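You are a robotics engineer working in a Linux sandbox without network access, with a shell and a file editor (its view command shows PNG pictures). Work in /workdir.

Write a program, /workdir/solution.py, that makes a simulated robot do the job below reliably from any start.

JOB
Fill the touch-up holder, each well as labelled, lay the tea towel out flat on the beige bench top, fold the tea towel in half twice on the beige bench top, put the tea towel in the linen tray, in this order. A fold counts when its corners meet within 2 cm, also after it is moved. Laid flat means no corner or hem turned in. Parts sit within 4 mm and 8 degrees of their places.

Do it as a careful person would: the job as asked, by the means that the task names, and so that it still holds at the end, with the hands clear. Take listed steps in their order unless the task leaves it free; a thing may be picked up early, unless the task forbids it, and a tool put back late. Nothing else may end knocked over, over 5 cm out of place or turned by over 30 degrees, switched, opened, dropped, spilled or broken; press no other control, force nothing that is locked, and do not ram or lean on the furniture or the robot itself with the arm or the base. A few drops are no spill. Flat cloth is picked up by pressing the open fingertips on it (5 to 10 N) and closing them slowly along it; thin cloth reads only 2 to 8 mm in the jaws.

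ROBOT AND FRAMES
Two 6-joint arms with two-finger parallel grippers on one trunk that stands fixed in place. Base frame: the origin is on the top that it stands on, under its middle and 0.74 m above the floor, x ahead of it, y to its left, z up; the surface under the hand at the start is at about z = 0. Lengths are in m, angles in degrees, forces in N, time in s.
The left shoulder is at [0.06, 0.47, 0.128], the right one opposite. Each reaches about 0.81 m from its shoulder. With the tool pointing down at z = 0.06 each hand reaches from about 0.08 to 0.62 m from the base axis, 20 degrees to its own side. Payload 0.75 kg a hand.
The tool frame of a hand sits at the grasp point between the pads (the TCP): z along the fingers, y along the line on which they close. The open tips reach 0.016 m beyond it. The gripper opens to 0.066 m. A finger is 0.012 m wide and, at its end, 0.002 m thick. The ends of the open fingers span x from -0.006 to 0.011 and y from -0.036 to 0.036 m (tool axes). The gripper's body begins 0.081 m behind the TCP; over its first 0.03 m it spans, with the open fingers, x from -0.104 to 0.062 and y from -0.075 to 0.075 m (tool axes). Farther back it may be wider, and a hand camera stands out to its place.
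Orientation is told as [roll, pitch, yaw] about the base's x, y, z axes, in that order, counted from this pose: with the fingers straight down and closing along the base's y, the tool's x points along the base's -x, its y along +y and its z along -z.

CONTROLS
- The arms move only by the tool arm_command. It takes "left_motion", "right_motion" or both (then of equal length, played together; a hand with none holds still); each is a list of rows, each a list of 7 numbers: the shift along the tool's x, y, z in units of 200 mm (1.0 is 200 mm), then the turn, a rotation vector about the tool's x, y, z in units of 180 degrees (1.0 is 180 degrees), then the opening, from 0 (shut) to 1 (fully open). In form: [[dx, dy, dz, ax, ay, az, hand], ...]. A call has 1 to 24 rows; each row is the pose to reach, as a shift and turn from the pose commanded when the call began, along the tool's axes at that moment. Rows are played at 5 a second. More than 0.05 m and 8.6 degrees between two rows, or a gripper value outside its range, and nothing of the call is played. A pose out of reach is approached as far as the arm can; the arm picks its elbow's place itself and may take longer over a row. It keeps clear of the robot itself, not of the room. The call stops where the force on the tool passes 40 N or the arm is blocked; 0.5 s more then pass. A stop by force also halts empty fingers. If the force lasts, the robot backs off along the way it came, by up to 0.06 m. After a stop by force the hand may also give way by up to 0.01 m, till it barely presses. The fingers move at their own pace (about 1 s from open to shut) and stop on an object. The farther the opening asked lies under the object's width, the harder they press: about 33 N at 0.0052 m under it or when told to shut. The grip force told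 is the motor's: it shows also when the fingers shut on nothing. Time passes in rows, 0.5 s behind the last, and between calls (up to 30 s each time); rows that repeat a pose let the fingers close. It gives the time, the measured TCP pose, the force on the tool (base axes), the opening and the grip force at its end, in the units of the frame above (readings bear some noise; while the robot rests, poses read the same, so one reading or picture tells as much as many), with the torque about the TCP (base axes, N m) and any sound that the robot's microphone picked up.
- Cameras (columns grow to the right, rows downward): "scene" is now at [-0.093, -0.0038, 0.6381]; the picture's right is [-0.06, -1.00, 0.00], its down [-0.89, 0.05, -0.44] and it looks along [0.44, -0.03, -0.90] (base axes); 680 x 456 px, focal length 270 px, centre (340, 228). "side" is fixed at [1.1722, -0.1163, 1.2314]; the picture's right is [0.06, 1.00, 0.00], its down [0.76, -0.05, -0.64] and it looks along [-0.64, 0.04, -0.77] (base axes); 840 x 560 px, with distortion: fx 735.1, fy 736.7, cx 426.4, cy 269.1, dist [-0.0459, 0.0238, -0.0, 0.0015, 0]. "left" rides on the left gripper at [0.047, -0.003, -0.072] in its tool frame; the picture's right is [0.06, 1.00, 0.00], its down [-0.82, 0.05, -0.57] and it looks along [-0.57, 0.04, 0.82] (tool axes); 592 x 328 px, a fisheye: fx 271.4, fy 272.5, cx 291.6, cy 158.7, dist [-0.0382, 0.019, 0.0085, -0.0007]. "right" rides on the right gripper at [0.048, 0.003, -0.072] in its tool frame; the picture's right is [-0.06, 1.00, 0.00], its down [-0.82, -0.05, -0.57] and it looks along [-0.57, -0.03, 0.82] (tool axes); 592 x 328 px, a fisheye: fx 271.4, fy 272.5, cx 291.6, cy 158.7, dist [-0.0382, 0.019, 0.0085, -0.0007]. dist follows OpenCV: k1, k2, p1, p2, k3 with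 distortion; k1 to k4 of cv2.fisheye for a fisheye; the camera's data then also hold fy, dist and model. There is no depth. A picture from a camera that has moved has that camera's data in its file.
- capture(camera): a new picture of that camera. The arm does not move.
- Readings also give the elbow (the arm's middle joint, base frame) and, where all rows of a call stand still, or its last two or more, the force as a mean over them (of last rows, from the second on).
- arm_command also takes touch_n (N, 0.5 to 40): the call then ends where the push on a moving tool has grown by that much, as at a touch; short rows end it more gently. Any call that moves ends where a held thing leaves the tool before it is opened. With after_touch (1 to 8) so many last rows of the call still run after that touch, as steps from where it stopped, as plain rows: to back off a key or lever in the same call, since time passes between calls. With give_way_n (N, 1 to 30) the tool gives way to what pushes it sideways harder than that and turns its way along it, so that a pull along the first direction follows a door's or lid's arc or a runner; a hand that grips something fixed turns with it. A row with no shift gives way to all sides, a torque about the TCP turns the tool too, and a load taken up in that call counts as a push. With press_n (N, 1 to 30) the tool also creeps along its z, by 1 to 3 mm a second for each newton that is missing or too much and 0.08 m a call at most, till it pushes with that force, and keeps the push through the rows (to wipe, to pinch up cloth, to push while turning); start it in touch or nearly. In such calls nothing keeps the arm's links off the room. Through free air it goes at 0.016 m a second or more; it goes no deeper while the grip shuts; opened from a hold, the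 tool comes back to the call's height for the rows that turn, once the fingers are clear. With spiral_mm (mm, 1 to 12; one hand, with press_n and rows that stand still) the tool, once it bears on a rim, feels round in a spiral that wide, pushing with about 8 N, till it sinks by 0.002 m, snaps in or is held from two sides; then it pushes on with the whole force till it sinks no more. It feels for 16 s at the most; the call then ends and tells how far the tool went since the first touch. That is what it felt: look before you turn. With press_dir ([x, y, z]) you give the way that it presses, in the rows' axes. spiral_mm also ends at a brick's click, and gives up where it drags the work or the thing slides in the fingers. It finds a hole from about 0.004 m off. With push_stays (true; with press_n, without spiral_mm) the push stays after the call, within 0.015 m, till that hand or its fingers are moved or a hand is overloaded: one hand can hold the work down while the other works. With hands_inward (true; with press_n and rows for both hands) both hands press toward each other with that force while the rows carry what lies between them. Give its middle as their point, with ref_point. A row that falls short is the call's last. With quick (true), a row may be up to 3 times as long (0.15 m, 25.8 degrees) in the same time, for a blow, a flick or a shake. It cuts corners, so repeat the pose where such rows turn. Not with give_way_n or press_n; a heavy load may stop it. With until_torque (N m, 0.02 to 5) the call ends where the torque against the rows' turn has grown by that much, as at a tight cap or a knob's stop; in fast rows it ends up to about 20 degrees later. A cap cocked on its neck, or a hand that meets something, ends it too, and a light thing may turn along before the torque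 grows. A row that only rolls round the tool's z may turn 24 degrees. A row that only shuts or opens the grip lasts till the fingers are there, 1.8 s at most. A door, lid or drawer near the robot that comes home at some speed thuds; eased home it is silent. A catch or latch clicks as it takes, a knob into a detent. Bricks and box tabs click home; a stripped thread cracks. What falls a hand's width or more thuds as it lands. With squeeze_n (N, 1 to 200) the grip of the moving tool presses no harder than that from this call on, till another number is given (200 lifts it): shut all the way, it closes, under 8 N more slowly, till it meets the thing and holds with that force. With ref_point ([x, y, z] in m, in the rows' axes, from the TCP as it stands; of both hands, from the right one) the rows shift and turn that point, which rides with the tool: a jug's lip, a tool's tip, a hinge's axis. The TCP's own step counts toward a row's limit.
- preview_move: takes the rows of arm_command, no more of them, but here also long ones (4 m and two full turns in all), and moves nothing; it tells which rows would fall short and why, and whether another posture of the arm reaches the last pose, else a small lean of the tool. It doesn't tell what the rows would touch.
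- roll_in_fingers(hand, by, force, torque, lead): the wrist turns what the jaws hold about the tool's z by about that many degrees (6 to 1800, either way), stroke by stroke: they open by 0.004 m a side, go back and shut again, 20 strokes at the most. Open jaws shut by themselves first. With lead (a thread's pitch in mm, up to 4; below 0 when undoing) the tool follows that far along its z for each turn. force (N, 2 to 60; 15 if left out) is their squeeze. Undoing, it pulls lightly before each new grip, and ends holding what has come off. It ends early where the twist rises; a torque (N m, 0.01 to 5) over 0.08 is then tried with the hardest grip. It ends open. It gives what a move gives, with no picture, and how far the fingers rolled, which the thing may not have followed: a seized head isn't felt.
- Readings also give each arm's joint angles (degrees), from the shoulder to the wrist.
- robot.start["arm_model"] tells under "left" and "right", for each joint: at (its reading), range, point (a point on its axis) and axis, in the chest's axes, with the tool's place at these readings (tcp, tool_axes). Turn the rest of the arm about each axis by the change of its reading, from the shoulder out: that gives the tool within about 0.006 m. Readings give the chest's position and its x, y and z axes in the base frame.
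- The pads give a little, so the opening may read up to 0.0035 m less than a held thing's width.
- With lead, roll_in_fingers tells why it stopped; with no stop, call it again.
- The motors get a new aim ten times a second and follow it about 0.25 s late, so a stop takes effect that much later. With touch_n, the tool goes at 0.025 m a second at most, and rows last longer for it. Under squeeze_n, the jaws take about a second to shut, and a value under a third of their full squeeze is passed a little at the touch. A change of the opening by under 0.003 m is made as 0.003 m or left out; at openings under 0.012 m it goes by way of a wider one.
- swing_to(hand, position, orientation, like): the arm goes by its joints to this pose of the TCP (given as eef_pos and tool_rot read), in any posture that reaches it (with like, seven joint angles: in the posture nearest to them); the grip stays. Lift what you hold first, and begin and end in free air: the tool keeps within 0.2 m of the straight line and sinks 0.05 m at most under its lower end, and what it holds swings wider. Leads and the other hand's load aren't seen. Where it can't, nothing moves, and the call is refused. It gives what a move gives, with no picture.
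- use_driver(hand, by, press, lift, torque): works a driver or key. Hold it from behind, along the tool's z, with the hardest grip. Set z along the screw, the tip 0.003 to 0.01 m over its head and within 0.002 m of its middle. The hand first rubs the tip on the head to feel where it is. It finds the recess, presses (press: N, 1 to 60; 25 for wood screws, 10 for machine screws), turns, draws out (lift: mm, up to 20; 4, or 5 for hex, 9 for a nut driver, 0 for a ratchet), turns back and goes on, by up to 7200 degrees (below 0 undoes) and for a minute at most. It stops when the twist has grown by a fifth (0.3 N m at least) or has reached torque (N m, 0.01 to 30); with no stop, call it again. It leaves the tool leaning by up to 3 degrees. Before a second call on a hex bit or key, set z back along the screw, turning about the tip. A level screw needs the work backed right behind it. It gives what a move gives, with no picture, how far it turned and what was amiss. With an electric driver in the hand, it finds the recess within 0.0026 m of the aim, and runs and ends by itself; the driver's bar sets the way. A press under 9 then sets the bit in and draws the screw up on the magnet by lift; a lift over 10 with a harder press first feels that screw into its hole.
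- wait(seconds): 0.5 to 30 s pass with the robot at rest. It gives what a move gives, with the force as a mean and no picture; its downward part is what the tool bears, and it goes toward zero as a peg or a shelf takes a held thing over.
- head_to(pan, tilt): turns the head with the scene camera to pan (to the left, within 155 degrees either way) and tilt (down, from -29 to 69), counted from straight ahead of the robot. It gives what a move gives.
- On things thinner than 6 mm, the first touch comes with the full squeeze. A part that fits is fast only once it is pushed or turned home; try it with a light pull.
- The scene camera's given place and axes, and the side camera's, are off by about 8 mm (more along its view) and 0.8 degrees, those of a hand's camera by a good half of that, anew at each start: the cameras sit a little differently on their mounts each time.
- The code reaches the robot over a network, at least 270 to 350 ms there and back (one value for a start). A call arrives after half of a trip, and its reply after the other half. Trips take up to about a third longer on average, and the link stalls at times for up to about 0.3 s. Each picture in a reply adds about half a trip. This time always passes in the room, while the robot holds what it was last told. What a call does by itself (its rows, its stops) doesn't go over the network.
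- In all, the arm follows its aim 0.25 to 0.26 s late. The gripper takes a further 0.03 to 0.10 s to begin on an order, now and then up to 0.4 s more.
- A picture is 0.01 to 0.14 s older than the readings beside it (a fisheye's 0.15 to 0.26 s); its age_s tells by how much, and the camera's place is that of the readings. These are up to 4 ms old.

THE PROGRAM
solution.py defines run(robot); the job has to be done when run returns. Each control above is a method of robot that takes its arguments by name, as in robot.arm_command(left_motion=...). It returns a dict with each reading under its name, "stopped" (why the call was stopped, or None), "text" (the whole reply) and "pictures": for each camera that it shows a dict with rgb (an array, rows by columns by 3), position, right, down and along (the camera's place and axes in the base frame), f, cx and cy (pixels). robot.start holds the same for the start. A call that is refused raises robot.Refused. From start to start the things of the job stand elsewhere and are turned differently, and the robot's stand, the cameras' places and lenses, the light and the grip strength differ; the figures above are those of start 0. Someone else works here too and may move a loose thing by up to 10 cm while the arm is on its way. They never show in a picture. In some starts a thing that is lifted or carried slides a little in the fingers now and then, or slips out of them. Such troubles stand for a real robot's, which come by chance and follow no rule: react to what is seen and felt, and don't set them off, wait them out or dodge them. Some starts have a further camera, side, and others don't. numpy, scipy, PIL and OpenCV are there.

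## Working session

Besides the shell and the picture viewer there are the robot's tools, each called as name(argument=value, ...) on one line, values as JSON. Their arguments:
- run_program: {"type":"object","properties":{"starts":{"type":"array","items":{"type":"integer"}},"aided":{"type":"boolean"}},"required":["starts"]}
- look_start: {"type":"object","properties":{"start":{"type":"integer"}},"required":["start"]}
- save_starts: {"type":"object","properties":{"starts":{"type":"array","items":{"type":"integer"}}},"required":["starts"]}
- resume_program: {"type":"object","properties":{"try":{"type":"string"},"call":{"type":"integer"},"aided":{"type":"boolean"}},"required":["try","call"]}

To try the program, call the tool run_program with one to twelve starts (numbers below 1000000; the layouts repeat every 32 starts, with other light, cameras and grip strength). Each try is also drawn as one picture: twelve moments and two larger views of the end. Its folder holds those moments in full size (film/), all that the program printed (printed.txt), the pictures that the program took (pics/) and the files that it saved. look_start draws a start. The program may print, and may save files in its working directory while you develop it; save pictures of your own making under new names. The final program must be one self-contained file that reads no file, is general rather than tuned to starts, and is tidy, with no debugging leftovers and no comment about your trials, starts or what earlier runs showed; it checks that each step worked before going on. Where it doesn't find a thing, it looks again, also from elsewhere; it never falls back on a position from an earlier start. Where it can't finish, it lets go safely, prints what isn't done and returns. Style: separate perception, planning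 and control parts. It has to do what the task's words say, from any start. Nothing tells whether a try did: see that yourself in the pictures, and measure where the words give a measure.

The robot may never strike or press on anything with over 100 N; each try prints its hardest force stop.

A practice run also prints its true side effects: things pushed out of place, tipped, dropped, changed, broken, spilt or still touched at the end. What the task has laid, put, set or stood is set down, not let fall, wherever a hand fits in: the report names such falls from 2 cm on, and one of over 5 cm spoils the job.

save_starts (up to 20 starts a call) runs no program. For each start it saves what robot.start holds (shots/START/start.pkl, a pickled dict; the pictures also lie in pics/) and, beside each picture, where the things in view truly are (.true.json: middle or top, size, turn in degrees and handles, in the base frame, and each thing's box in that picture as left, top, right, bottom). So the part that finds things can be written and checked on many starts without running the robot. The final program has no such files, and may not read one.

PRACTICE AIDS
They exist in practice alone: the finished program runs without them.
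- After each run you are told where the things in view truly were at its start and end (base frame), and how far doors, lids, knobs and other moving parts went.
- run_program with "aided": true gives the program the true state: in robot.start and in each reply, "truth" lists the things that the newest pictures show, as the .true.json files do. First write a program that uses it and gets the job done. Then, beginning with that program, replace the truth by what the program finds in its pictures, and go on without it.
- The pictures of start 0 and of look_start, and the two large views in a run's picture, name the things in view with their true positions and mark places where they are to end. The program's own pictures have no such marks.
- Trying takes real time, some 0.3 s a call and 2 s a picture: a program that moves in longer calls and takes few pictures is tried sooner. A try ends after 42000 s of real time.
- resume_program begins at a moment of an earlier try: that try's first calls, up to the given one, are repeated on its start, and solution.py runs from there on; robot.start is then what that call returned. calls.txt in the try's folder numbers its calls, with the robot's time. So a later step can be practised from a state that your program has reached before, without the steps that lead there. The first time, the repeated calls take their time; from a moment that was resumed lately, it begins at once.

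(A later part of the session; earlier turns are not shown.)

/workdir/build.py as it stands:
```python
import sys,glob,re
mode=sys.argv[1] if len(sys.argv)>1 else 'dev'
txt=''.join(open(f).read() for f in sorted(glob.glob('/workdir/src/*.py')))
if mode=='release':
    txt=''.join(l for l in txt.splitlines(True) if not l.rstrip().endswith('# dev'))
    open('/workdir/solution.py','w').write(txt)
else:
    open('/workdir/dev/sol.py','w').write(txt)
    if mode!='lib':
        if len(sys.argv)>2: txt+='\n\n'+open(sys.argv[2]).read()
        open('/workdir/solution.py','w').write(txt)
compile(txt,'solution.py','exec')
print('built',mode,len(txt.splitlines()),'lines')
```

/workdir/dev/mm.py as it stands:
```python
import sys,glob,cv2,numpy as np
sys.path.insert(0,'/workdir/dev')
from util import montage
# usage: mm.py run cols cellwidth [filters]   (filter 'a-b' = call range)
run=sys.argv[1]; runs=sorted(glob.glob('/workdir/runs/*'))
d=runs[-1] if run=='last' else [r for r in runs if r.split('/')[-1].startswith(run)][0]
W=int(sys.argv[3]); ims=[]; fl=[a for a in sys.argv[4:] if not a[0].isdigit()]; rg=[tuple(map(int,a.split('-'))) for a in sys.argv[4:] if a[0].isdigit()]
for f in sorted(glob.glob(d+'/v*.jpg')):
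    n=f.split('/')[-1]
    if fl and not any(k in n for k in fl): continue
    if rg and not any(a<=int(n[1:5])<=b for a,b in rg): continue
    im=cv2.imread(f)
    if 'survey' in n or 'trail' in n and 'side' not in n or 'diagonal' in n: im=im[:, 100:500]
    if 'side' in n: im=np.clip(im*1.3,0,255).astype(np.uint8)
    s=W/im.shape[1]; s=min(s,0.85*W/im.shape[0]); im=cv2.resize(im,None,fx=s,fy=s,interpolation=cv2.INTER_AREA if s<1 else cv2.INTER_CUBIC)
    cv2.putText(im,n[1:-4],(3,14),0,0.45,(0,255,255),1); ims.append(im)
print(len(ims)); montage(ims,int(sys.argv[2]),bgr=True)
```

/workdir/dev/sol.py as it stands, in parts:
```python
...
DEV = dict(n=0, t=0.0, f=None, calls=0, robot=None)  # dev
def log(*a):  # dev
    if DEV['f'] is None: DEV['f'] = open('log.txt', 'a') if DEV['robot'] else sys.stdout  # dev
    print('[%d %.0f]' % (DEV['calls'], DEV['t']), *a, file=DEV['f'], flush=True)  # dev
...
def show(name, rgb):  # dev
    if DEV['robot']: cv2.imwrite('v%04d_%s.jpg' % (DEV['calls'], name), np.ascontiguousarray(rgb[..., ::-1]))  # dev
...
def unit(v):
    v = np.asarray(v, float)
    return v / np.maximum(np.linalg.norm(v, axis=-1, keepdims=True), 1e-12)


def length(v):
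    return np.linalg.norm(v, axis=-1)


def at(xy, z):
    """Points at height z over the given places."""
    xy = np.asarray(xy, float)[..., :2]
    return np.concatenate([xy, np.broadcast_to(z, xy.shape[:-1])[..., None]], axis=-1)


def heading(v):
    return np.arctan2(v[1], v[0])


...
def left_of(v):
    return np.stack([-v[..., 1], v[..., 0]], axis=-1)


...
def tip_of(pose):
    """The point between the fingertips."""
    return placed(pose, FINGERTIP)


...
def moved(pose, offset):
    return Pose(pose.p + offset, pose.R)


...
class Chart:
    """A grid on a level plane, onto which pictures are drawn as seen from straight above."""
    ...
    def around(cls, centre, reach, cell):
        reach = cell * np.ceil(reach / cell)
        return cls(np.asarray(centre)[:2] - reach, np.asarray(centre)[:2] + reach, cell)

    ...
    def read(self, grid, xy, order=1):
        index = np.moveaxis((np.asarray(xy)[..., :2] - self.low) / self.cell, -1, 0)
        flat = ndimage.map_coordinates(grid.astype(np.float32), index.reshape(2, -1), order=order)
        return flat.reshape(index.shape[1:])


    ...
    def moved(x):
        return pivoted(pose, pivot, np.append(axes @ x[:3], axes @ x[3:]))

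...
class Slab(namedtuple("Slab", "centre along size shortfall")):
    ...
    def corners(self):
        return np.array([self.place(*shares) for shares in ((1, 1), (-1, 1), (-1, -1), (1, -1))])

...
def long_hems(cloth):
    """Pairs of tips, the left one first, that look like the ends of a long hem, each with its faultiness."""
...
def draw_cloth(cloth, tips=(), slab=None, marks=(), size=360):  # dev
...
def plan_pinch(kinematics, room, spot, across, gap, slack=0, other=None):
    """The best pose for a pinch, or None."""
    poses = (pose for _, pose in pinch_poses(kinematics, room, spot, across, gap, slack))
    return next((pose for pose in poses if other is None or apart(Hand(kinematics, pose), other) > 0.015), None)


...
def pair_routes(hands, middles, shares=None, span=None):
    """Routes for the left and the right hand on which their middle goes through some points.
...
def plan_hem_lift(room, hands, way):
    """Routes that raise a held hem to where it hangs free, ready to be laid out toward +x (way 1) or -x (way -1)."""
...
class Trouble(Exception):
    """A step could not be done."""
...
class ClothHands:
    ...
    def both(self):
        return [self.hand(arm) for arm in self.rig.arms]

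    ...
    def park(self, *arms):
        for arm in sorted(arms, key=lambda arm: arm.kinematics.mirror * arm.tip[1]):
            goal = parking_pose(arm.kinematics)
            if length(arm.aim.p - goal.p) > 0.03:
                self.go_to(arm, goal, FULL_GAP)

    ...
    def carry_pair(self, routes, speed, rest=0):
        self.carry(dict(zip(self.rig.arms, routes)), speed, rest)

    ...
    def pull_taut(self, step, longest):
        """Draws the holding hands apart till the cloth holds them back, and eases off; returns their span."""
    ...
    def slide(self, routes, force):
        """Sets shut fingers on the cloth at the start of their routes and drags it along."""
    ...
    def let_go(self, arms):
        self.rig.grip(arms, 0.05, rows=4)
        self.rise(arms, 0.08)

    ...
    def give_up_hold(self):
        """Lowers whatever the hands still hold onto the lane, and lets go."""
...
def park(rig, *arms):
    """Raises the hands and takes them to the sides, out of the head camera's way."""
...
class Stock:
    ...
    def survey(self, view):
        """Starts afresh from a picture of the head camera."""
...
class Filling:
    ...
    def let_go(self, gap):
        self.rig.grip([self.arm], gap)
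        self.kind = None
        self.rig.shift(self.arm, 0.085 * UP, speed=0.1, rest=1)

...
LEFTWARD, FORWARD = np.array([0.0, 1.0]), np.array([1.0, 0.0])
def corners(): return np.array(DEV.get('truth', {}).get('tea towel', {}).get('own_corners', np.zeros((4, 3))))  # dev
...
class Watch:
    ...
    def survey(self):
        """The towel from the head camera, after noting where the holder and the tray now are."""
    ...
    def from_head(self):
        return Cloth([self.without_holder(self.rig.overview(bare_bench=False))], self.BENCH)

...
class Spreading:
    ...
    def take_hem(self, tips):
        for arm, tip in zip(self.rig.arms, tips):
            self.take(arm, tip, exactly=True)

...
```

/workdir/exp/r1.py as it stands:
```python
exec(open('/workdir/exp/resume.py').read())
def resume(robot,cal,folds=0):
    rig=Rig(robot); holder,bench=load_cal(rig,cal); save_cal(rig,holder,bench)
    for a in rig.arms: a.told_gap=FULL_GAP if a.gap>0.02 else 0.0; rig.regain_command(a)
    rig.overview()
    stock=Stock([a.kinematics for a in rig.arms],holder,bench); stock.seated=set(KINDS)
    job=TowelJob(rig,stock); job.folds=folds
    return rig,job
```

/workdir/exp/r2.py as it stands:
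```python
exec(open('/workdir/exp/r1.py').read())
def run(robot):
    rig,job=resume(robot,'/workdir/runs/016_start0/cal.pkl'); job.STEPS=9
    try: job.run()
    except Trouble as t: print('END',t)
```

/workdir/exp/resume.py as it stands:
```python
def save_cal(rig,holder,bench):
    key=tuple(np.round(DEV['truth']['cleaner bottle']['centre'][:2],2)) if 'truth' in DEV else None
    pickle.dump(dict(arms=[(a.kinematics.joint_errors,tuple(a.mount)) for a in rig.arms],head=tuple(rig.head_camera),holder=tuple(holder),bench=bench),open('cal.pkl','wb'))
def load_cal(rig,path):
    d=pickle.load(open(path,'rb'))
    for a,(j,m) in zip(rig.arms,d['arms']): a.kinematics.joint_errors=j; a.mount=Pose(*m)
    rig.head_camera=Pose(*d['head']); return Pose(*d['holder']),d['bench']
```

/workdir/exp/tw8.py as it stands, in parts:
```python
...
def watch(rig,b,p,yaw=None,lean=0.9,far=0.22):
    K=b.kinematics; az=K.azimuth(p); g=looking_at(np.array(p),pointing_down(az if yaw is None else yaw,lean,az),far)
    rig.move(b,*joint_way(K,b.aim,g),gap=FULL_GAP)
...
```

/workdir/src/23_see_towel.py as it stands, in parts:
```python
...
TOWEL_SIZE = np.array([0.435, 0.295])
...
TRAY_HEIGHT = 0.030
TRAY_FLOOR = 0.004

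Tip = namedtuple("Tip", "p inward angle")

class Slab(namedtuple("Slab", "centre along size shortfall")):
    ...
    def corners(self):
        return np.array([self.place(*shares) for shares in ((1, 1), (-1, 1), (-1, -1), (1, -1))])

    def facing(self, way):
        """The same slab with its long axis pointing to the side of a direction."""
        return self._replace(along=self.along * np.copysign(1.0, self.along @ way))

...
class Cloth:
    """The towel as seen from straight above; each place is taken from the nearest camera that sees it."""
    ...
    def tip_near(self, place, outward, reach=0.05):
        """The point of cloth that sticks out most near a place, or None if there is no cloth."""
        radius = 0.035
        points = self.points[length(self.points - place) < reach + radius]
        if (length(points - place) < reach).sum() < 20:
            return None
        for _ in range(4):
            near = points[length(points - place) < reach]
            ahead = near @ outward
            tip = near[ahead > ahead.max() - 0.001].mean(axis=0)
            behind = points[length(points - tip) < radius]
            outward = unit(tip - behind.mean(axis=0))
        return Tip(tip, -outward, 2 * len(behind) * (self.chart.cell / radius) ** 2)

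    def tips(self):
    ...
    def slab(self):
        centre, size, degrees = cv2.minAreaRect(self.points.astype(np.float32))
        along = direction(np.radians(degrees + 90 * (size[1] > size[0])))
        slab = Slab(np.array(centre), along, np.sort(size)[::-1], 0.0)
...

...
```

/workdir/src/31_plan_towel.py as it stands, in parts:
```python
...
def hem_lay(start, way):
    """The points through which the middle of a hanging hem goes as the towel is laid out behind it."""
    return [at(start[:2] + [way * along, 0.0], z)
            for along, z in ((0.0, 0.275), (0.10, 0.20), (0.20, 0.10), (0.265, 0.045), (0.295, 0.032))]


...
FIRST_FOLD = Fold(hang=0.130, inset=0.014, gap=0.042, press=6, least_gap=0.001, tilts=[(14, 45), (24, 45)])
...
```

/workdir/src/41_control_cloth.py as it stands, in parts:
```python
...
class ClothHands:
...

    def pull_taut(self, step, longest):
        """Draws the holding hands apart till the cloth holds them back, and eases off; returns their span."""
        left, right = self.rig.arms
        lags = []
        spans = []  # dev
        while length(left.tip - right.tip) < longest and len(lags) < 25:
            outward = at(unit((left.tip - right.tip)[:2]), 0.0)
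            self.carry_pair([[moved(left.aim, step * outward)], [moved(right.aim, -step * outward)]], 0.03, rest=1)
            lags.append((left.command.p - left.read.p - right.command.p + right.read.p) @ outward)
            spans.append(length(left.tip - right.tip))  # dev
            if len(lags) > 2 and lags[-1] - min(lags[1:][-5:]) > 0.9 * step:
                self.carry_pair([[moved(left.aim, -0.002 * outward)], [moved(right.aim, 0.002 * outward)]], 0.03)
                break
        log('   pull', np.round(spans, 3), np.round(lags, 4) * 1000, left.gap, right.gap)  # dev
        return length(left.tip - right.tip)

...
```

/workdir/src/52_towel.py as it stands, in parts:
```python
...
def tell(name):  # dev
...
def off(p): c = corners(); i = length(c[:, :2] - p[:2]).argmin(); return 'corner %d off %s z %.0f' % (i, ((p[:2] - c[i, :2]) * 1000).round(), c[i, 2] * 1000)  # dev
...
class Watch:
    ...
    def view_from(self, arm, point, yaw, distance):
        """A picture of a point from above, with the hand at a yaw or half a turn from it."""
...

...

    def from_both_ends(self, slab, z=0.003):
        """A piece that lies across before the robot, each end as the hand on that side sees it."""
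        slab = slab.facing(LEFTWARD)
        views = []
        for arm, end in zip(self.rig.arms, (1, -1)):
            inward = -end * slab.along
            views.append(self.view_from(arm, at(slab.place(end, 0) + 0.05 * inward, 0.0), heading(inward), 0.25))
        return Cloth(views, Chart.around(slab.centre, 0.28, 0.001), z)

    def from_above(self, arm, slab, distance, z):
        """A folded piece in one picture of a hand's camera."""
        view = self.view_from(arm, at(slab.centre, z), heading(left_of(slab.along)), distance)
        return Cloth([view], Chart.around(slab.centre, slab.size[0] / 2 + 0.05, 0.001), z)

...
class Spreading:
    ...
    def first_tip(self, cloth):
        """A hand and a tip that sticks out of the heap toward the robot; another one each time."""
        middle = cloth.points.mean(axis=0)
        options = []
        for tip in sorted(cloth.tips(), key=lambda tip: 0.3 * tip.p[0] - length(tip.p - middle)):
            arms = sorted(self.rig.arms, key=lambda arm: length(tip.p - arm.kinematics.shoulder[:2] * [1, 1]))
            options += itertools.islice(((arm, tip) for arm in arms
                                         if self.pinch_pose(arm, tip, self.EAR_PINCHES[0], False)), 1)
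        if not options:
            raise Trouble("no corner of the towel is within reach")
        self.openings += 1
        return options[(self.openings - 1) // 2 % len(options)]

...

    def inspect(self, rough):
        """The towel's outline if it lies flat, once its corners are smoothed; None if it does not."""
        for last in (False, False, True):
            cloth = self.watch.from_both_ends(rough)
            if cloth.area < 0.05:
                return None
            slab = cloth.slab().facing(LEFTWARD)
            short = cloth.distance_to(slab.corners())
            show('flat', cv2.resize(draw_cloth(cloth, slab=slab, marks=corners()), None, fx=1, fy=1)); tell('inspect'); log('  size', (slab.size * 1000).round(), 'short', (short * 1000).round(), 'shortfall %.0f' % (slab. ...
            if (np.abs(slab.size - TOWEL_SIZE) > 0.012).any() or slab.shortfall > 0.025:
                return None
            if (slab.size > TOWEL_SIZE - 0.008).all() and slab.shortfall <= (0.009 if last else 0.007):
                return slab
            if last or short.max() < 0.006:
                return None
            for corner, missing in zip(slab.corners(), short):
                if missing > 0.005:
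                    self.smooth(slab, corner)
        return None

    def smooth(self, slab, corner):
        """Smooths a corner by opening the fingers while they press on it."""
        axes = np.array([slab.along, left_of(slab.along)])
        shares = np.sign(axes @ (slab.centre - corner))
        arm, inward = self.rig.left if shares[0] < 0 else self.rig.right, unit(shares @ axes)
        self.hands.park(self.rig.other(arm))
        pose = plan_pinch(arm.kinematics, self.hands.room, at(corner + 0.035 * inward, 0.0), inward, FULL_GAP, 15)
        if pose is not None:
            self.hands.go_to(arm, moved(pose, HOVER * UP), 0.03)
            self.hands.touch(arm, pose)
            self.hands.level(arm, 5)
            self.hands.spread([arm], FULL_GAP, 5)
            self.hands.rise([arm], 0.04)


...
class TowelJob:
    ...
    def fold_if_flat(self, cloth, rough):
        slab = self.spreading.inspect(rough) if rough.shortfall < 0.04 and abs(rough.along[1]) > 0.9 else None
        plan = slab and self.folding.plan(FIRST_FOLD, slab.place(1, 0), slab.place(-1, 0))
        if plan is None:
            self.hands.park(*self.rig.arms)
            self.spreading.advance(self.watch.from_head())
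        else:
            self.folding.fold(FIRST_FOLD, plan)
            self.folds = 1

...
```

View /workdir/tmp/a.png

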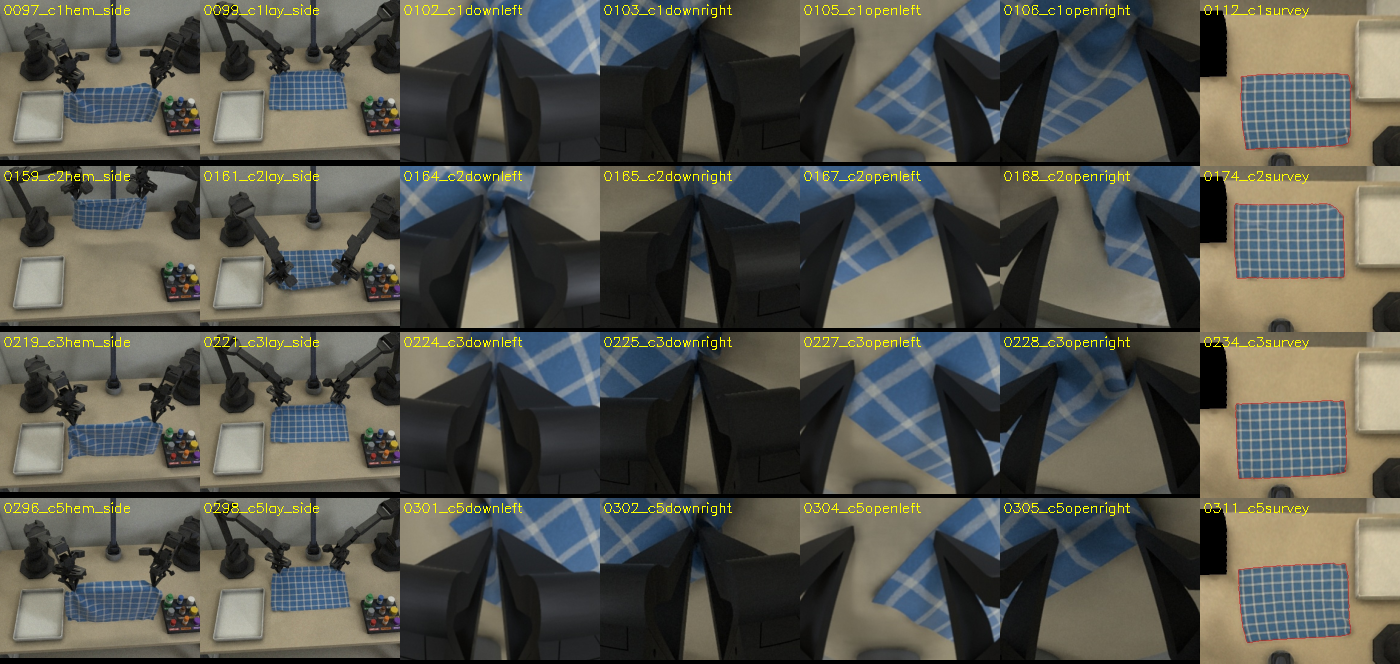

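```bash
cd /workdir && grep "level\|tip \(left\|right\)" runs/052_start0/log.txt | cut -c1-230 | head -40
```

```text
[6 694]   tip left [0.4447 0.1937] angle 107 corner 2 off [-2.  1.] z 1 head corner 2 off [-4. -2.] z 1
[12 704]    level left 0.20/-0.72/6 0.50/-0.61/8 0.71/0.12/8 at [ 0.4143  0.1592 -0.    ]
[17 719]   tip left [0.4557 0.2002] angle 99 corner 2 off [-3.  0.] z 1 head corner 2 off [-14.  -6.] z 1
[21 727]    level left 0.01/-0.36/6 at [0.4232 0.1613 0.0002]
[26 741]   tip left [0.4564 0.1979] angle 102 corner 2 off [-4.  1.] z 1 head corner 2 off [-4.  3.] z 1
[36 757]    level left 0.28/-0.85/8 0.27/-0.78/11 0.80/0.74/11 0.79/0.66/9 0.79/0.60/11 0.48/-0.82/12 0.48/-0.60/11 at [ 0.4252  0.155  -0.    ]
[48 789]   tip left [0.2028 0.2442] angle 95 corner 3 off [-0. -1.] z 2 head corner 3 off [-5. -3.] z 2
[58 805]    level left 1.76/1.51/13 -0.42/0.94/7 -0.74/-0.98/7 -0.74/-0.75/6 -0.55/0.80/10 -0.65/-0.59/5 -0.55/0.77/10 at [0.2374 0.2039 0.    ]
[63 827]   tip right [ 0.1713 -0.1797] angle 104 corner 0 off [-1. -2.] z 1 head corner 0 off [  0. -12.] z 1
[73 843]    level right -0.15/-1.63/17 0.44/0.73/2 -0.05/-1.32/12 0.04/0.69/4 0.04/-1.35/8 -0.06/-0.58/8 -0.06/-0.55/7 at [ 0.2038 -0.1482  0.0019]
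[78 854]   tip right [ 0.1681 -0.1749] angle 99 corner 0 off [-1. -1.] z 5 head corner 0 off [ 2. -6.] z 5
[87 869]    level right -0.75/-1.07/14 -0.05/-0.71/6 0.35/0.58/10 0.34/0.68/9 0.34/0.66/9 0.34/0.05/10 at [ 0.2064 -0.1409  0.0018]
[115 925]   tip left [0.3565 0.16  ] angle 94 corner 2 off [-3.  0.] z 1 head corner 2 off [-4. -5.] z 1
[124 939]    level left -0.34/-1.21/7 0.18/-0.85/7 0.48/-0.84/8 1.09/1.22/5 1.18/0.60/10 0.97/0.01/10 at [ 0.3332  0.1175 -0.0005]
[129 958]   tip left [0.3577 0.1642] angle 99 corner 2 off [-3.  0.] z 1 head corner 2 off [-5. -4.] z 1
[139 975]    level left -0.36/-0.99/9 0.06/-0.92/4 0.31/-0.99/14 1.26/1.14/6 0.64/-0.68/13 0.74/-0.56/6 1.14/0.88/11 at [ 0.3323  0.1185 -0.0003]
[144 986]   tip right [ 0.376  -0.2425] angle 113 corner 1 off [-5. -2.] z 4 head corner 1 off [-20. -32.] z 4
[149 994]    level right 0.03/1.02/14 -0.28/0.48/4 at [ 0.3486 -0.2055  0.0031]
[177 1051]   tip left [0.2185 0.175 ] angle 101 corner 3 off [0. 0.] z 2 head corner 3 off [-4. -3.] z 2
[183 1061]    level left 1.90/1.67/13 0.02/0.79/4 -0.50/0.01/8 at [ 0.2563  0.1389 -0.0008]
[188 1074]   tip right [ 0.2175 -0.2468] angle 107 corner 0 off [-1. -2.] z 1 head corner 0 off [-1. -9.] z 1
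[198 1091]    level right -0.07/-1.47/9 -0.07/-0.54/8 0.31/-0.84/7 0.92/1.75/8 0.92/0.76/8 0.92/1.16/7 0.42/0.47/12 at [ 0.2486 -0.2123  0.002 ]
[203 1100]   tip right [ 0.214  -0.2427] angle 99 corner 0 off [-1. -2.] z 1 head corner 0 off [ 3. -6.] z 1
[209 1110]    level right -0.38/-1.52/19 0.72/-0.27/2 0.42/0.08/10 at [ 0.2454 -0.2065  0.0022]
[237 1170]   tip left [0.3757 0.1777] angle 99 corner 2 off [-2.  1.] z 2 head corner 2 off [-5. -2.] z 2
[243 1180]    level left 0.03/-0.91/8 0.03/-1.00/9 0.65/-0.10/5 at [ 0.3438  0.1443 -0.    ]
[248 1194]   tip left [0.3749 0.1809] angle 99 corner 2 off [-3. -0.] z 1 head corner 2 off [-2. -3.] z 1
[258 1210]    level left -0.13/-0.68/6 -0.03/-0.71/12 0.59/-0.59/7 1.08/0.79/12 1.08/1.27/8 1.08/0.74/9 0.68/-0.49/9 at [ 0.3455  0.1392 -0.0005]
[270 1237]   tip left [0.1178 0.2072] angle 99 corner 3 off [1. 0.] z 2 head corner 3 off [-4. -2.] z 2
[275 1246]    level left 1.07/1.45/12 -0.12/0.43/3 at [ 0.1524  0.1733 -0.0004]
[280 1258]   tip right [ 0.112  -0.2135] angle 82 corner 0 off [-2. -1.] z 1 head corner 0 off [ -2. -10.] z 1
[286 1268]    level right -0.12/-1.25/14 0.57/0.17/3 0.47/-0.27/9 at [ 0.1358 -0.175   0.0013]
```

```bash
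cd /workdir && cat > exp/e36.py <<'E'
exec(open('/workdir/exp/r1.py').read())
def quality(name):
    c=corners(); D=length(c[:,None]-c)*1000
    log('Q',name,'01 %.0f 32 %.0f 03 %.0f 12 %.0f 02 %.0f 13 %.0f'%(D[0,1],D[3,2],D[0,3],D[1,2],D[0,2],D[1,3]),'z',(c[:,2]*1000).round(),'open',DEV['truth']['tea towel']['lies_open'],'top',DEV['truth']['tea towel']['top_z'],(c[:,:2]*1000).round().astype(int).tolist())
def pull(rig,job,way,name,dist=0.08):
    hands,w=job.hands,job.watch
    c=corners()[:,:2]; mid=c.mean(0); lead=sorted([p for p in c if (p[0]-mid[0])*way>0],key=lambda p:-p[1])
    hem=unit(lead[0]-lead[1]); out=-left_of(hem)*way
    routes={}
    for a,p,s in zip(rig.arms,lead,(1,-1)):
        spot=p-0.016*out-0.04*s*hem
        pose=plan_pinch(a.kinematics,hands.room,at(spot,0.002),hem,0.0,45)
        routes[a]=[moved(pose,at(t*(dist*out+0.006*s*hem),0.)) for t in (0,0.5,1)]
    hands.slide(routes,2); hands.park(*rig.arms); show(name+'slid',draw_cloth(w.from_head())[:,100:500]); quality(name+' slid')
def cycle(rig,job,name):
    hands,sp,w=job.hands,job.spreading,job.watch; arms=rig.arms
    cloth=w.survey(); middle=cloth.points.mean(0)
    way=1 if sp.held_side<=0 else -1
    side=lambda h:int(np.sign(h[1].p[0]+h[2].p[0]-2*middle[0]))
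    h=min(long_hems(cloth),key=lambda h:h[0]+0.02*(side(h)!=way)); way=side(h); log('WAY',way)
    sp.take_hem(h[1:]); sp.held_side=way
    hands.carry_pair(plan_hem_lift(hands.room, hands.both(), way), speed=0.15, rest=2)
    hands.pull_taut(0.005, 0.42); hands.carry_pair([[moved(a.aim,at(-s*0.004*LEFTWARD,0.))] for a,s in zip(arms,(1,-1))],0.03)
    start=np.mean([tip_of(a.aim) for a in arms],0)
    hands.carry_pair(pair_routes(hands.both(),[at(start[:2]+[way*x,0],z) for x,z in ((0,.275),(.10,.20),(.20,.10),(.265,.06),(.335,.05))]),speed=0.1)
    log('  low',[a.tip for a in arms]); hands.let_go(arms); hands.park(*arms); show(name+'laid',draw_cloth(w.from_head())[:,100:500]); quality(name+' laid')
    pull(rig,job,-way,name)
def run(robot):
    rig,job=resume(robot,'/workdir/runs/016_start0/cal.pkl'); job.watch.survey(); quality('begin')
    pull(rig,job,1,'b')
    for k in range(5):
        try: cycle(rig,job,'c%d'%k)
        except Trouble as t: log('TROUBLE',t); job.hands.give_up_hold(); job.hands.park(*rig.arms)
E
python3 build.py dev exp/e36.py
```

```text
built dev 2918 lines
```

resume_program(try="runs/049_start0", call=370, aided=true)

```text
start 0: the program ran to its end; ended at 1273 s after 268 calls; force stops 0; side effects: none; picture: runs/053_start0/film.png
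truly, at the start (base frame, m): cleaner bottle middle [0.035, 0.133, 0.053], turned -175.0 degrees; swab tube middle [0.122, 0.154, 0.043], turned -133.0 degrees; cavity paint pot middle [0.221, 0.215, 0.03], turned 92.0 degrees; primer pot middle [0.304, 0.379, 0.03], turned -76.0 degrees; thinner bottle middle [0.389, 0.181, 0.04], turned 47.0 degrees; polish jar middle [0.181, 0.385, 0.028], turned 116.0 degrees; grease pot middle [0.268, 0.461, 0.028], turned -78.0 degrees; brush tube middle [0.024, 0.278, 0.043], turned 170.0 degrees; sanding paste pot middle [0.326, 0.313, 0.028], turned -26.0 degrees; tea towel middle [0.434, -0.061, 0.021], its own corners [[0.446, -0.108, 0.002], [0.314, -0.132, 0.01], [0.495, 0.01, 0.03], [0.559, -0.116, 0.001]], 22% lying open; beige bench top top [0.26, -0.02, 0.0], turned 90.0 degrees; tray top [0.41, -0.415, 0.004], turned 90.0 degrees; touch-up holder middle [0.475, 0.32, 0.016], turned 90.0 degrees; linen tray middle [0.41, -0.415, 0.015], turned 90.0 degrees
truly, at the end (base frame, m): cleaner bottle middle [0.403, 0.261, 0.059], turned -161.0 degrees; swab tube middle [0.402, 0.322, 0.049], turned -78.0 degrees; cavity paint pot middle [0.402, 0.383, 0.036], turned 136.0 degrees; primer pot middle [0.464, 0.262, 0.036], turned -83.0 degrees; thinner bottle middle [0.463, 0.321, 0.046], turned 38.0 degrees; polish jar middle [0.465, 0.382, 0.034], turned 139.0 degrees; grease pot middle [0.525, 0.261, 0.034], turned -100.0 degrees; brush tube middle [0.526, 0.321, 0.049], turned -106.0 degrees; sanding paste pot middle [0.526, 0.382, 0.034], turned -5.0 degrees; tea towel middle [0.277, -0.052, 0.001], its own corners [[0.434, -0.253, 0.006], [0.159, -0.255, 0.001], [0.121, 0.157, 0.003], [0.408, 0.162, 0.001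]], 99% lying open; beige bench top top [0.26, -0.02, 0.0], turned 90.0 degrees; tray top [0.41, -0.415, 0.004], turned 90.0 degrees; linen tray middle [0.41, -0.415, 0.015], turned 90.0 degrees; touch-up holder middle [0.469, 0.322, 0.016], turned 90.0 degrees; steel parts dish middle [0.12, 0.81, 0.191], turned 90.0 degrees
```

```bash
cd /workdir && d=$(ls -d runs/* | tail -1); echo $d; grep "Q \|WAY\|low\|TAKE\|TROUB" $d/log.txt | grep -v TRUE | cut -c1-200 | head -120; python3 dev/mm.py last 4 340 laid slid
```

```text
runs/053_start0
[4 707] Q begin 01 255 32 289 03 427 12 381 02 512 13 459 z [1. 1. 3. 1.] open 0.98 top 0.019 [[431, -255], [179, -213], [140, 166], [429, 172]]
[18 738] Q b slid 01 255 32 290 03 426 12 381 02 512 13 459 z [1. 1. 4. 1.] open 0.98 top 0.019 [[431, -255], [179, -213], [140, 166], [430, 171]]
[19 738] WAY 1
[30 760]   TAKE left Pinch(inset=0.035, gap=0.05, press=6) gap 0.0022 lean 0
[40 779]   TAKE right Pinch(inset=0.035, gap=0.05, press=6) gap 0.0022 lean 0
[47 795]   low [array([0.4484, 0.144 , 0.0348]), array([ 0.4521, -0.2194,  0.0445])]
[52 805] Q c0 laid 01 274 32 287 03 421 12 409 02 512 13 489 z [3. 1. 3. 1.] open 0.99 top 0.009 [[519, -241], [245, -248], [198, 158], [484, 179]]
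[66 835] Q c0 slid 01 275 32 288 03 420 12 413 02 517 13 489 z [3. 1. 2. 1.] open 0.99 top 0.009 [[437, -254], [162, -258], [119, 153], [407, 165]]
[67 835] WAY -1
[79 862]   TAKE left Pinch(inset=0.035, gap=0.05, press=6) gap 0.0019 lean 0
[94 892]   TAKE right Pinch(inset=0.035, gap=0.05, press=6) gap 0.0021 lean 0
[101 909]   low [array([0.1538, 0.1431, 0.0355]), array([ 0.1562, -0.2179,  0.0452])]
[106 921] Q c1 laid 01 256 32 274 03 427 12 368 02 495 13 458 z [1. 1. 1. 1.] open 0.96 top 0.023 [[398, -256], [144, -222], [106, 144], [379, 171]]
[120 949] Q c1 slid 01 258 32 275 03 427 12 372 02 495 13 463 z [1. 1. 1. 1.] open 0.96 top 0.019 [[397, -257], [141, -226], [106, 144], [380, 170]]
[121 949] WAY 1
[135 980]   TAKE left Pinch(inset=0.035, gap=0.05, press=6) gap 0.0025 lean 0
[146 1002]   TAKE right Pinch(inset=0.035, gap=0.05, press=6) gap 0.0022 lean 0
[154 1019]   low [array([0.4468, 0.1425, 0.0343]), array([ 0.4502, -0.2141,  0.0454])]
[159 1029] Q c2 laid 01 274 32 281 03 417 12 408 02 508 13 485 z [ 6.  1. 10.  1.] open 0.98 top 0.014 [[515, -242], [241, -240], [213, 167], [494, 174]]
[173 1058] Q c2 slid 01 273 32 287 03 420 12 415 02 516 13 489 z [6. 1. 5. 1.] open 0.99 top 0.012 [[432, -251], [159, -245], [133, 169], [420, 169]]
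[174 1058] WAY -1
[186 1089]   TAKE left Pinch(inset=0.035, gap=0.05, press=6) gap 0.0024 lean 0
[196 1114]   TAKE right Pinch(inset=0.035, gap=0.05, press=6) gap 0.0022 lean 0
[203 1130]   low [array([0.1549, 0.1426, 0.0356]), array([ 0.1566, -0.2164,  0.0448])]
[208 1145] Q c3 laid 01 255 32 283 03 426 12 371 02 512 13 446 z [3. 7. 4. 1.] open 0.98 top 0.023 [[388, -250], [139, -193], [106, 177], [389, 176]]
[222 1173] Q c3 slid 01 256 32 284 03 428 12 371 02 513 13 447 z [2. 7. 5. 1.] open 0.98 top 0.023 [[388, -251], [139, -193], [106, 177], [390, 177]]
[223 1173] WAY 1
[232 1194]   TAKE left Pinch(inset=0.035, gap=0.05, press=6) gap 0.0019 lean 0
[242 1217]   TAKE right Pinch(inset=0.035, gap=0.05, press=6) gap 0.0025 lean 0
[249 1233]   low [array([0.4498, 0.1459, 0.0335]), array([ 0.4513, -0.2186,  0.0457])]
[254 1243] Q c4 laid 01 275 32 282 03 417 12 410 02 511 13 485 z [6. 1. 6. 1.] open 0.99 top 0.013 [[517, -241], [242, -248], [200, 160], [482, 174]]
[268 1272] Q c4 slid 01 275 32 287 03 416 12 414 02 516 13 486 z [6. 1. 3. 1.] open 0.99 top 0.011 [[434, -253], [159, -255], [121, 157], [408, 162]]
11
```

View /workdir/tmp/a.png

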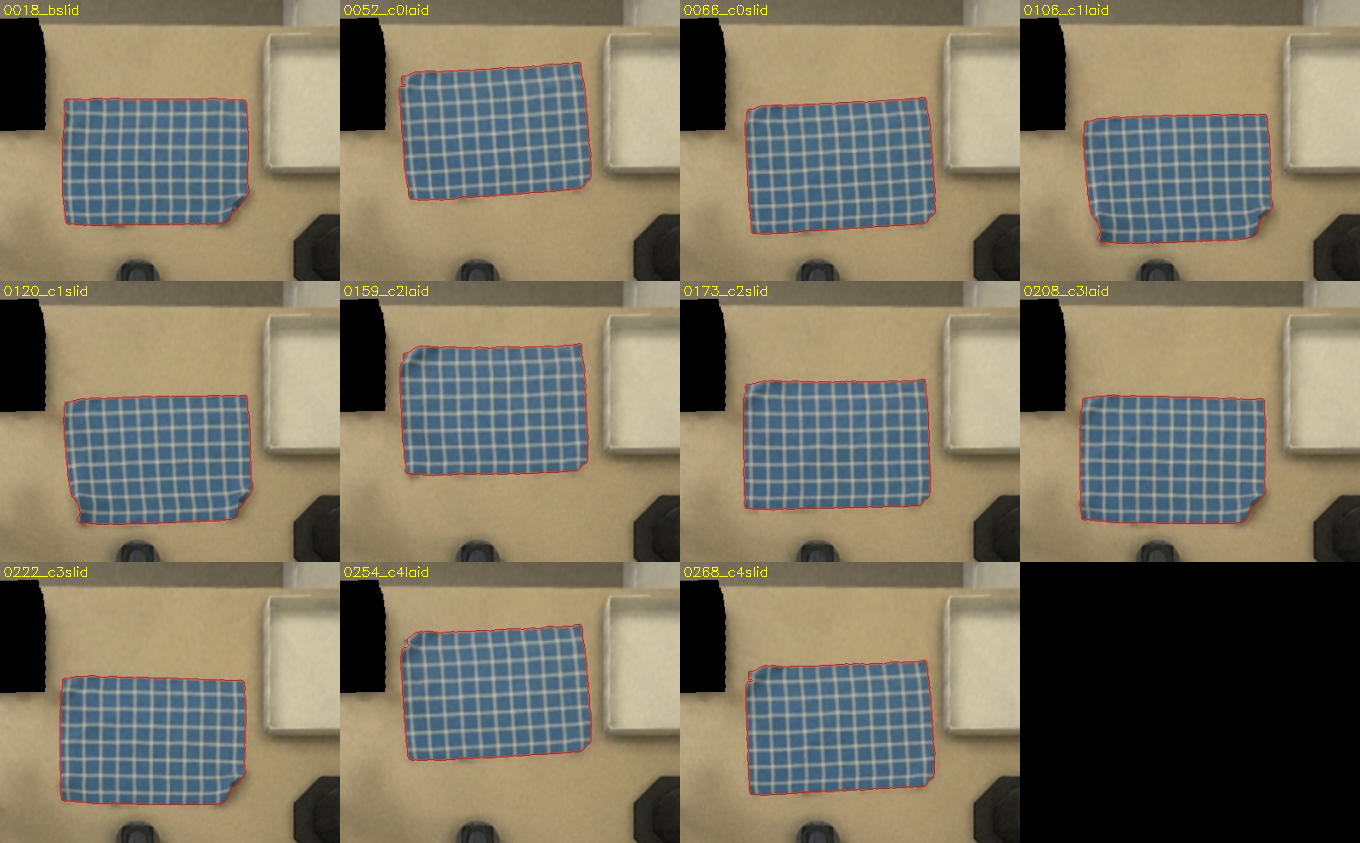

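```bash
cd /workdir && sed -n 1,12p runs/053_start0/log.txt | cut -c1-200; grep -n "stopped\|REFUSED\|SHORT" runs/053_start0/log.txt | cut -c1-160 | head -20; sed -n '374,390p' runs/053_start0/calls.txt
```

```text
[4 707] holder search [0.048 0.432 0.   ] -28.000000000000004 0.39069006
[4 707]   holder fit [-2.1  0.7 -0.2] [-0.   -0.04  0.42] fits 19 of 180 hold 7.0
[4 707]   tray [ 0.402 -0.416  0.   ] 0.0 0.86
[4 707] Q begin 01 255 32 289 03 427 12 381 02 512 13 459 z [1. 1. 3. 1.] open 0.98 top 0.019 [[431, -255], [179, -213], [140, 166], [429, 172]]
[8 720]    stopped: stopped in row 1 (left hand): the force on the tool changed by as much as was asked; the commanded pose now lies on the row's line, as far along as the tool got
[10 723]    stopped: stopped in row 1 (right hand): the force on the tool changed by as much as was asked; the commanded pose now lies on the row's line, as far along as the tool got
[18 738] Q b slid 01 255 32 290 03 426 12 381 02 512 13 459 z [1. 1. 4. 1.] open 0.98 top 0.019 [[431, -255], [179, -213], [140, 166], [430, 171]]
[19 738] holder search [0.048 0.432 0.   ] -28.000000000000004 0.38878426
[19 738]   holder fit [ 1.7  1.1 -1.7] [-0.02 -0.05 -1.7 ] fits 18 of 180 hold 3.0
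[19 738]   tray [ 0.402 -0.416  0.   ] 0.0 0.85
[19 738] WAY 1
[21 744]   tip left [0.4277 0.1717] angle 97 corner 3 off [-2.  1.] z 1 head corner 3 off [-4. -3.] z 1
5:[8 720]    stopped: stopped in row 1 (left hand): the force on the tool changed by as much as was asked; the commanded pose now lies on the row's line, as far
6:[10 723]    stopped: stopped in row 1 (right hand): the force on the tool changed by as much as was asked; the commanded pose now lies on the row's line, as f
13:[24 750]    stopped: stopped in row 1 (left hand): the force on the tool changed by as much as was asked; the commanded pose now lies on the row's line, as f
17:[35 768]    stopped: stopped in row 1 (right hand): the force on the tool changed by as much as was asked; the commanded pose now lies on the row's line, as 
19:[37 774]    stopped: stopped in row 11 (right hand): the held thing left the tool; the commanded pose is now the measured one
24:[56 817]    stopped: stopped in row 1 (left hand): the force on the tool changed by as much as was asked; the commanded pose now lies on the row's line, as f
25:[58 820]    stopped: stopped in row 1 (right hand): the force on the tool changed by as much as was asked; the commanded pose now lies on the row's line, as 
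32:[72 848]    stopped: stopped in row 1 (left hand): the force on the tool changed by as much as was asked; the commanded pose now lies on the row's line, as f
36:[84 870]    stopped: stopped in row 1 (right hand): the force on the tool changed by as much as was asked; the commanded pose now lies on the row's line, as 
42:[110 932]    stopped: stopped in row 1 (left hand): the force on the tool changed by as much as was asked; the commanded pose now lies on the row's line, as 
43:[112 935]    stopped: stopped in row 1 (right hand): the force on the tool changed by as much as was asked; the commanded pose now lies on the row's line, as
50:[126 960]    stopped: stopped in row 1 (left hand): the force on the tool changed by as much as was asked; the commanded pose now lies on the row's line, as 
54:[140 989]    stopped: stopped in row 1 (right hand): the force on the tool changed by as much as was asked; the commanded pose now lies on the row's line, as
56:[143 997]    stopped: stopped in row 11 (right hand): the held thing left the tool; the commanded pose is now the measured one
61:[163 1040]    stopped: stopped in row 1 (left hand): the force on the tool changed by as much as was asked; the commanded pose now lies on the row's line, as
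62:[165 1044]    stopped: stopped in row 1 (right hand): the force on the tool changed by as much as was asked; the commanded pose now lies on the row's line, a
69:[179 1071]    stopped: stopped in row 1 (left hand): the force on the tool changed by as much as was asked; the commanded pose now lies on the row's line, as
73:[191 1100]    stopped: stopped in row 1 (right hand): the force on the tool changed by as much as was asked; the commanded pose now lies on the row's line, a
79:[212 1155]    stopped: stopped in row 1 (left hand): the force on the tool changed by as much as was asked; the commanded pose now lies on the row's line, as
80:[214 1159]    stopped: stopped in row 1 (right hand): the force on the tool changed by as much as was asked; the commanded pose now lies on the row's line, a
374 708.0 s capture
375 712.7 s arm_command
376 716.1 s arm_command
377 717.4 s arm_command
378 719.6 s arm_command
379 720.9 s arm_command
380 723.4 s arm_command
381 725.2 s arm_command
382 727.0 s arm_command
383 728.7 s arm_command
384 729.8 s swing_to
385 730.9 s swing_to
386 734.2 s arm_command
387 738.1 s arm_command
388 738.6 s capture
389 739.3 s capture
390 743.9 s arm_command
```

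```bash
cd /workdir && python3 - <<'E'
p='src/23_see_towel.py'; s=open(p).read()
s=s.replace('''        return Tip(tip, -outward, 2 * len(behind) * (self.chart.cell / radius) ** 2)
''','''        return Tip(tip, -outward, self.angle_at(tip, radius))

    def angle_at(self, place, radius):
        """The angle that the cloth fills within a radius round a point of its outline."""
        return 2 * (length(self.points - place) < radius).sum() * (self.chart.cell / radius) ** 2
''')
open(p,'w').write(s)
p='src/52_towel.py'; s=open(p).read()
a=s.index('    def from_both_ends'); b=s.index('    def from_above')
s=s[:a]+'''    def corners_of(self, slab):
        """The corners of the open towel, in the slab's order, each as the hand on that side sees it."""
        tips = {}
        for arm, end in zip(self.rig.arms, (1, -1)):
            inward = -end * slab.along
            view = self.view_from(arm, at(slab.place(end, 0) + 0.05 * inward, 0.0), heading(inward), 0.25)
            for side in (1, -1):
                place = slab.place(end, side)
                cloth = Cloth([view], Chart.around(place, 0.1, 0.001))
                tip = cloth.tip_near(place, unit(side * left_of(slab.along) - inward))
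                if tip is None:
                    raise Trouble("a corner of the towel is not where it was")
                tips[end, side] = tip._replace(angle=cloth.angle_at(tip.p, 0.016))
                show('corner%d%d' % (end, side), draw_cloth(cloth, [tip], marks=corners())); log('  corner', end, side, off(tip.p), 'angles %.0f %.0f' % (np.degrees(tip.angle), np.degrees(tips[end, side].angle)))  # dev
        return [tips[shares] for shares in CORNER_SHARES]

'''+s[b:]
a=s.index('    def inspect(self, rough)'); b=s.index('    def smooth')
s=s[:a]+'''    def inspect(self, rough):
        """The towel's corners if it lies flat, or else None."""
        tips = self.watch.corners_of(rough.facing(LEFTWARD))
        places = np.array([tip.p for tip in tips])
        short = np.tile(TOWEL_SIZE, 2) - length(places - np.roll(places, -1, axis=0))
        tell('inspect'); log('  short', (short * 1000).round())  # dev
        if np.abs(short).max() < 0.02 and max(tip.angle for tip in tips) < np.radians(125):
            return places
        return None

'''+s[b:]
s=s.replace('''        slab = self.spreading.inspect(rough) if rough.shortfall < 0.04 and abs(rough.along[1]) > 0.9 else None
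        plan = slab and self.folding.plan(FIRST_FOLD, slab.place(1, 0), slab.place(-1, 0))
''','''        flat = self.spreading.inspect(rough) if rough.shortfall < 0.04 and abs(rough.along[1]) > 0.9 else None
        plan = None if flat is None else self.folding.plan(FIRST_FOLD, (flat[0] + flat[3]) / 2, (flat[1] + flat[2]) / 2)
''')
s=s.replace("shoulder[:2] * [1, 1]","shoulder[:2]")
s=s.replace('''        hands.pull_taut(0.005, 0.42)
''','''        hands.pull_taut(0.005, 0.42, ease=0.006)
''')
open(p,'w').write(s)
p='src/23_see_towel.py'; s=open(p).read()
s=s.replace('''Tip = namedtuple("Tip", "p inward angle")''','''CORNER_SHARES = ((1, 1), (-1, 1), (-1, -1), (1, -1))

Tip = namedtuple("Tip", "p inward angle")''').replace("TRAY_FLOOR = 0.004\n\nCORNER","TRAY_FLOOR = 0.004\nCORNER")
s=s.replace("for shares in ((1, 1), (-1, 1), (-1, -1), (1, -1))])","for shares in CORNER_SHARES])")
open(p,'w').write(s)
p='src/41_control_cloth.py'; s=open(p).read()
s=s.replace("def pull_taut(self, step, longest):","def pull_taut(self, step, longest, ease=0.002):")
s=s.replace("[[moved(left.aim, -0.002 * outward)], [moved(right.aim, 0.002 * outward)]]","[[moved(left.aim, -ease * outward)], [moved(right.aim, ease * outward)]]")
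open(p,'w').write(s)
p='src/31_plan_towel.py'; s=open(p).read()
s=s.replace("(0.20, 0.10), (0.265, 0.045), (0.295, 0.032))]","(0.20, 0.10), (0.265, 0.05), (0.32, 0.034))]")
open(p,'w').write(s)
E
sed -i 's/job.STEPS=9/job.STEPS=8/' exp/r2.py; python3 build.py dev exp/r2.py
```

```text
built dev 2892 lines
```

resume_program(try="runs/031_start0", call=371, aided=true)

```text
start 0: the program ran to its end; ended at 1561 s after 392 calls; force stops 0; side effects: none; picture: runs/054_start0/film.png
truly, at the start (base frame, m): cleaner bottle middle [0.035, 0.133, 0.053], turned -175.0 degrees; swab tube middle [0.122, 0.154, 0.043], turned -133.0 degrees; cavity paint pot middle [0.221, 0.215, 0.03], turned 92.0 degrees; primer pot middle [0.304, 0.379, 0.03], turned -76.0 degrees; thinner bottle middle [0.389, 0.181, 0.04], turned 47.0 degrees; polish jar middle [0.181, 0.385, 0.028], turned 116.0 degrees; grease pot middle [0.268, 0.461, 0.028], turned -78.0 degrees; brush tube middle [0.024, 0.278, 0.043], turned 170.0 degrees; sanding paste pot middle [0.326, 0.313, 0.028], turned -26.0 degrees; tea towel middle [0.434, -0.061, 0.021], its own corners [[0.446, -0.108, 0.002], [0.314, -0.132, 0.01], [0.495, 0.01, 0.03], [0.559, -0.116, 0.001]], 22% lying open; beige bench top top [0.26, -0.02, 0.0], turned 90.0 degrees; tray top [0.41, -0.415, 0.004], turned 90.0 degrees; touch-up holder middle [0.475, 0.32, 0.016], turned 90.0 degrees; linen tray middle [0.41, -0.415, 0.015], turned 90.0 degrees
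truly, at the end (base frame, m): cleaner bottle middle [0.403, 0.261, 0.059], turned -161.0 degrees; swab tube middle [0.402, 0.322, 0.049], turned -78.0 degrees; cavity paint pot middle [0.402, 0.383, 0.036], turned 136.0 degrees; primer pot middle [0.464, 0.262, 0.036], turned -83.0 degrees; thinner bottle middle [0.463, 0.321, 0.046], turned 38.0 degrees; polish jar middle [0.465, 0.382, 0.034], turned 139.0 degrees; grease pot middle [0.525, 0.261, 0.034], turned -100.0 degrees; brush tube middle [0.526, 0.321, 0.049], turned -106.0 degrees; sanding paste pot middle [0.526, 0.382, 0.034], turned -5.0 degrees; tea towel middle [0.365, -0.058, 0.002], its own corners [[0.244, -0.286, 0.008], [0.463, -0.192, 0.003], [0.485, 0.171, 0.005], [0.239, 0.102, 0.001]], 92% lying open; beige bench top top [0.26, -0.02, 0.0], turned 90.0 degrees; tray top [0.41, -0.415, 0.004], turned 90.0 degrees; linen tray middle [0.41, -0.415, 0.015], turned 90.0 degrees; touch-up holder middle [0.469, 0.322, 0.016], turned 90.0 degrees; steel parts dish middle [0.12, 0.81, 0.191], turned 90.0 degrees
END the towel is not laid flat and folded
```

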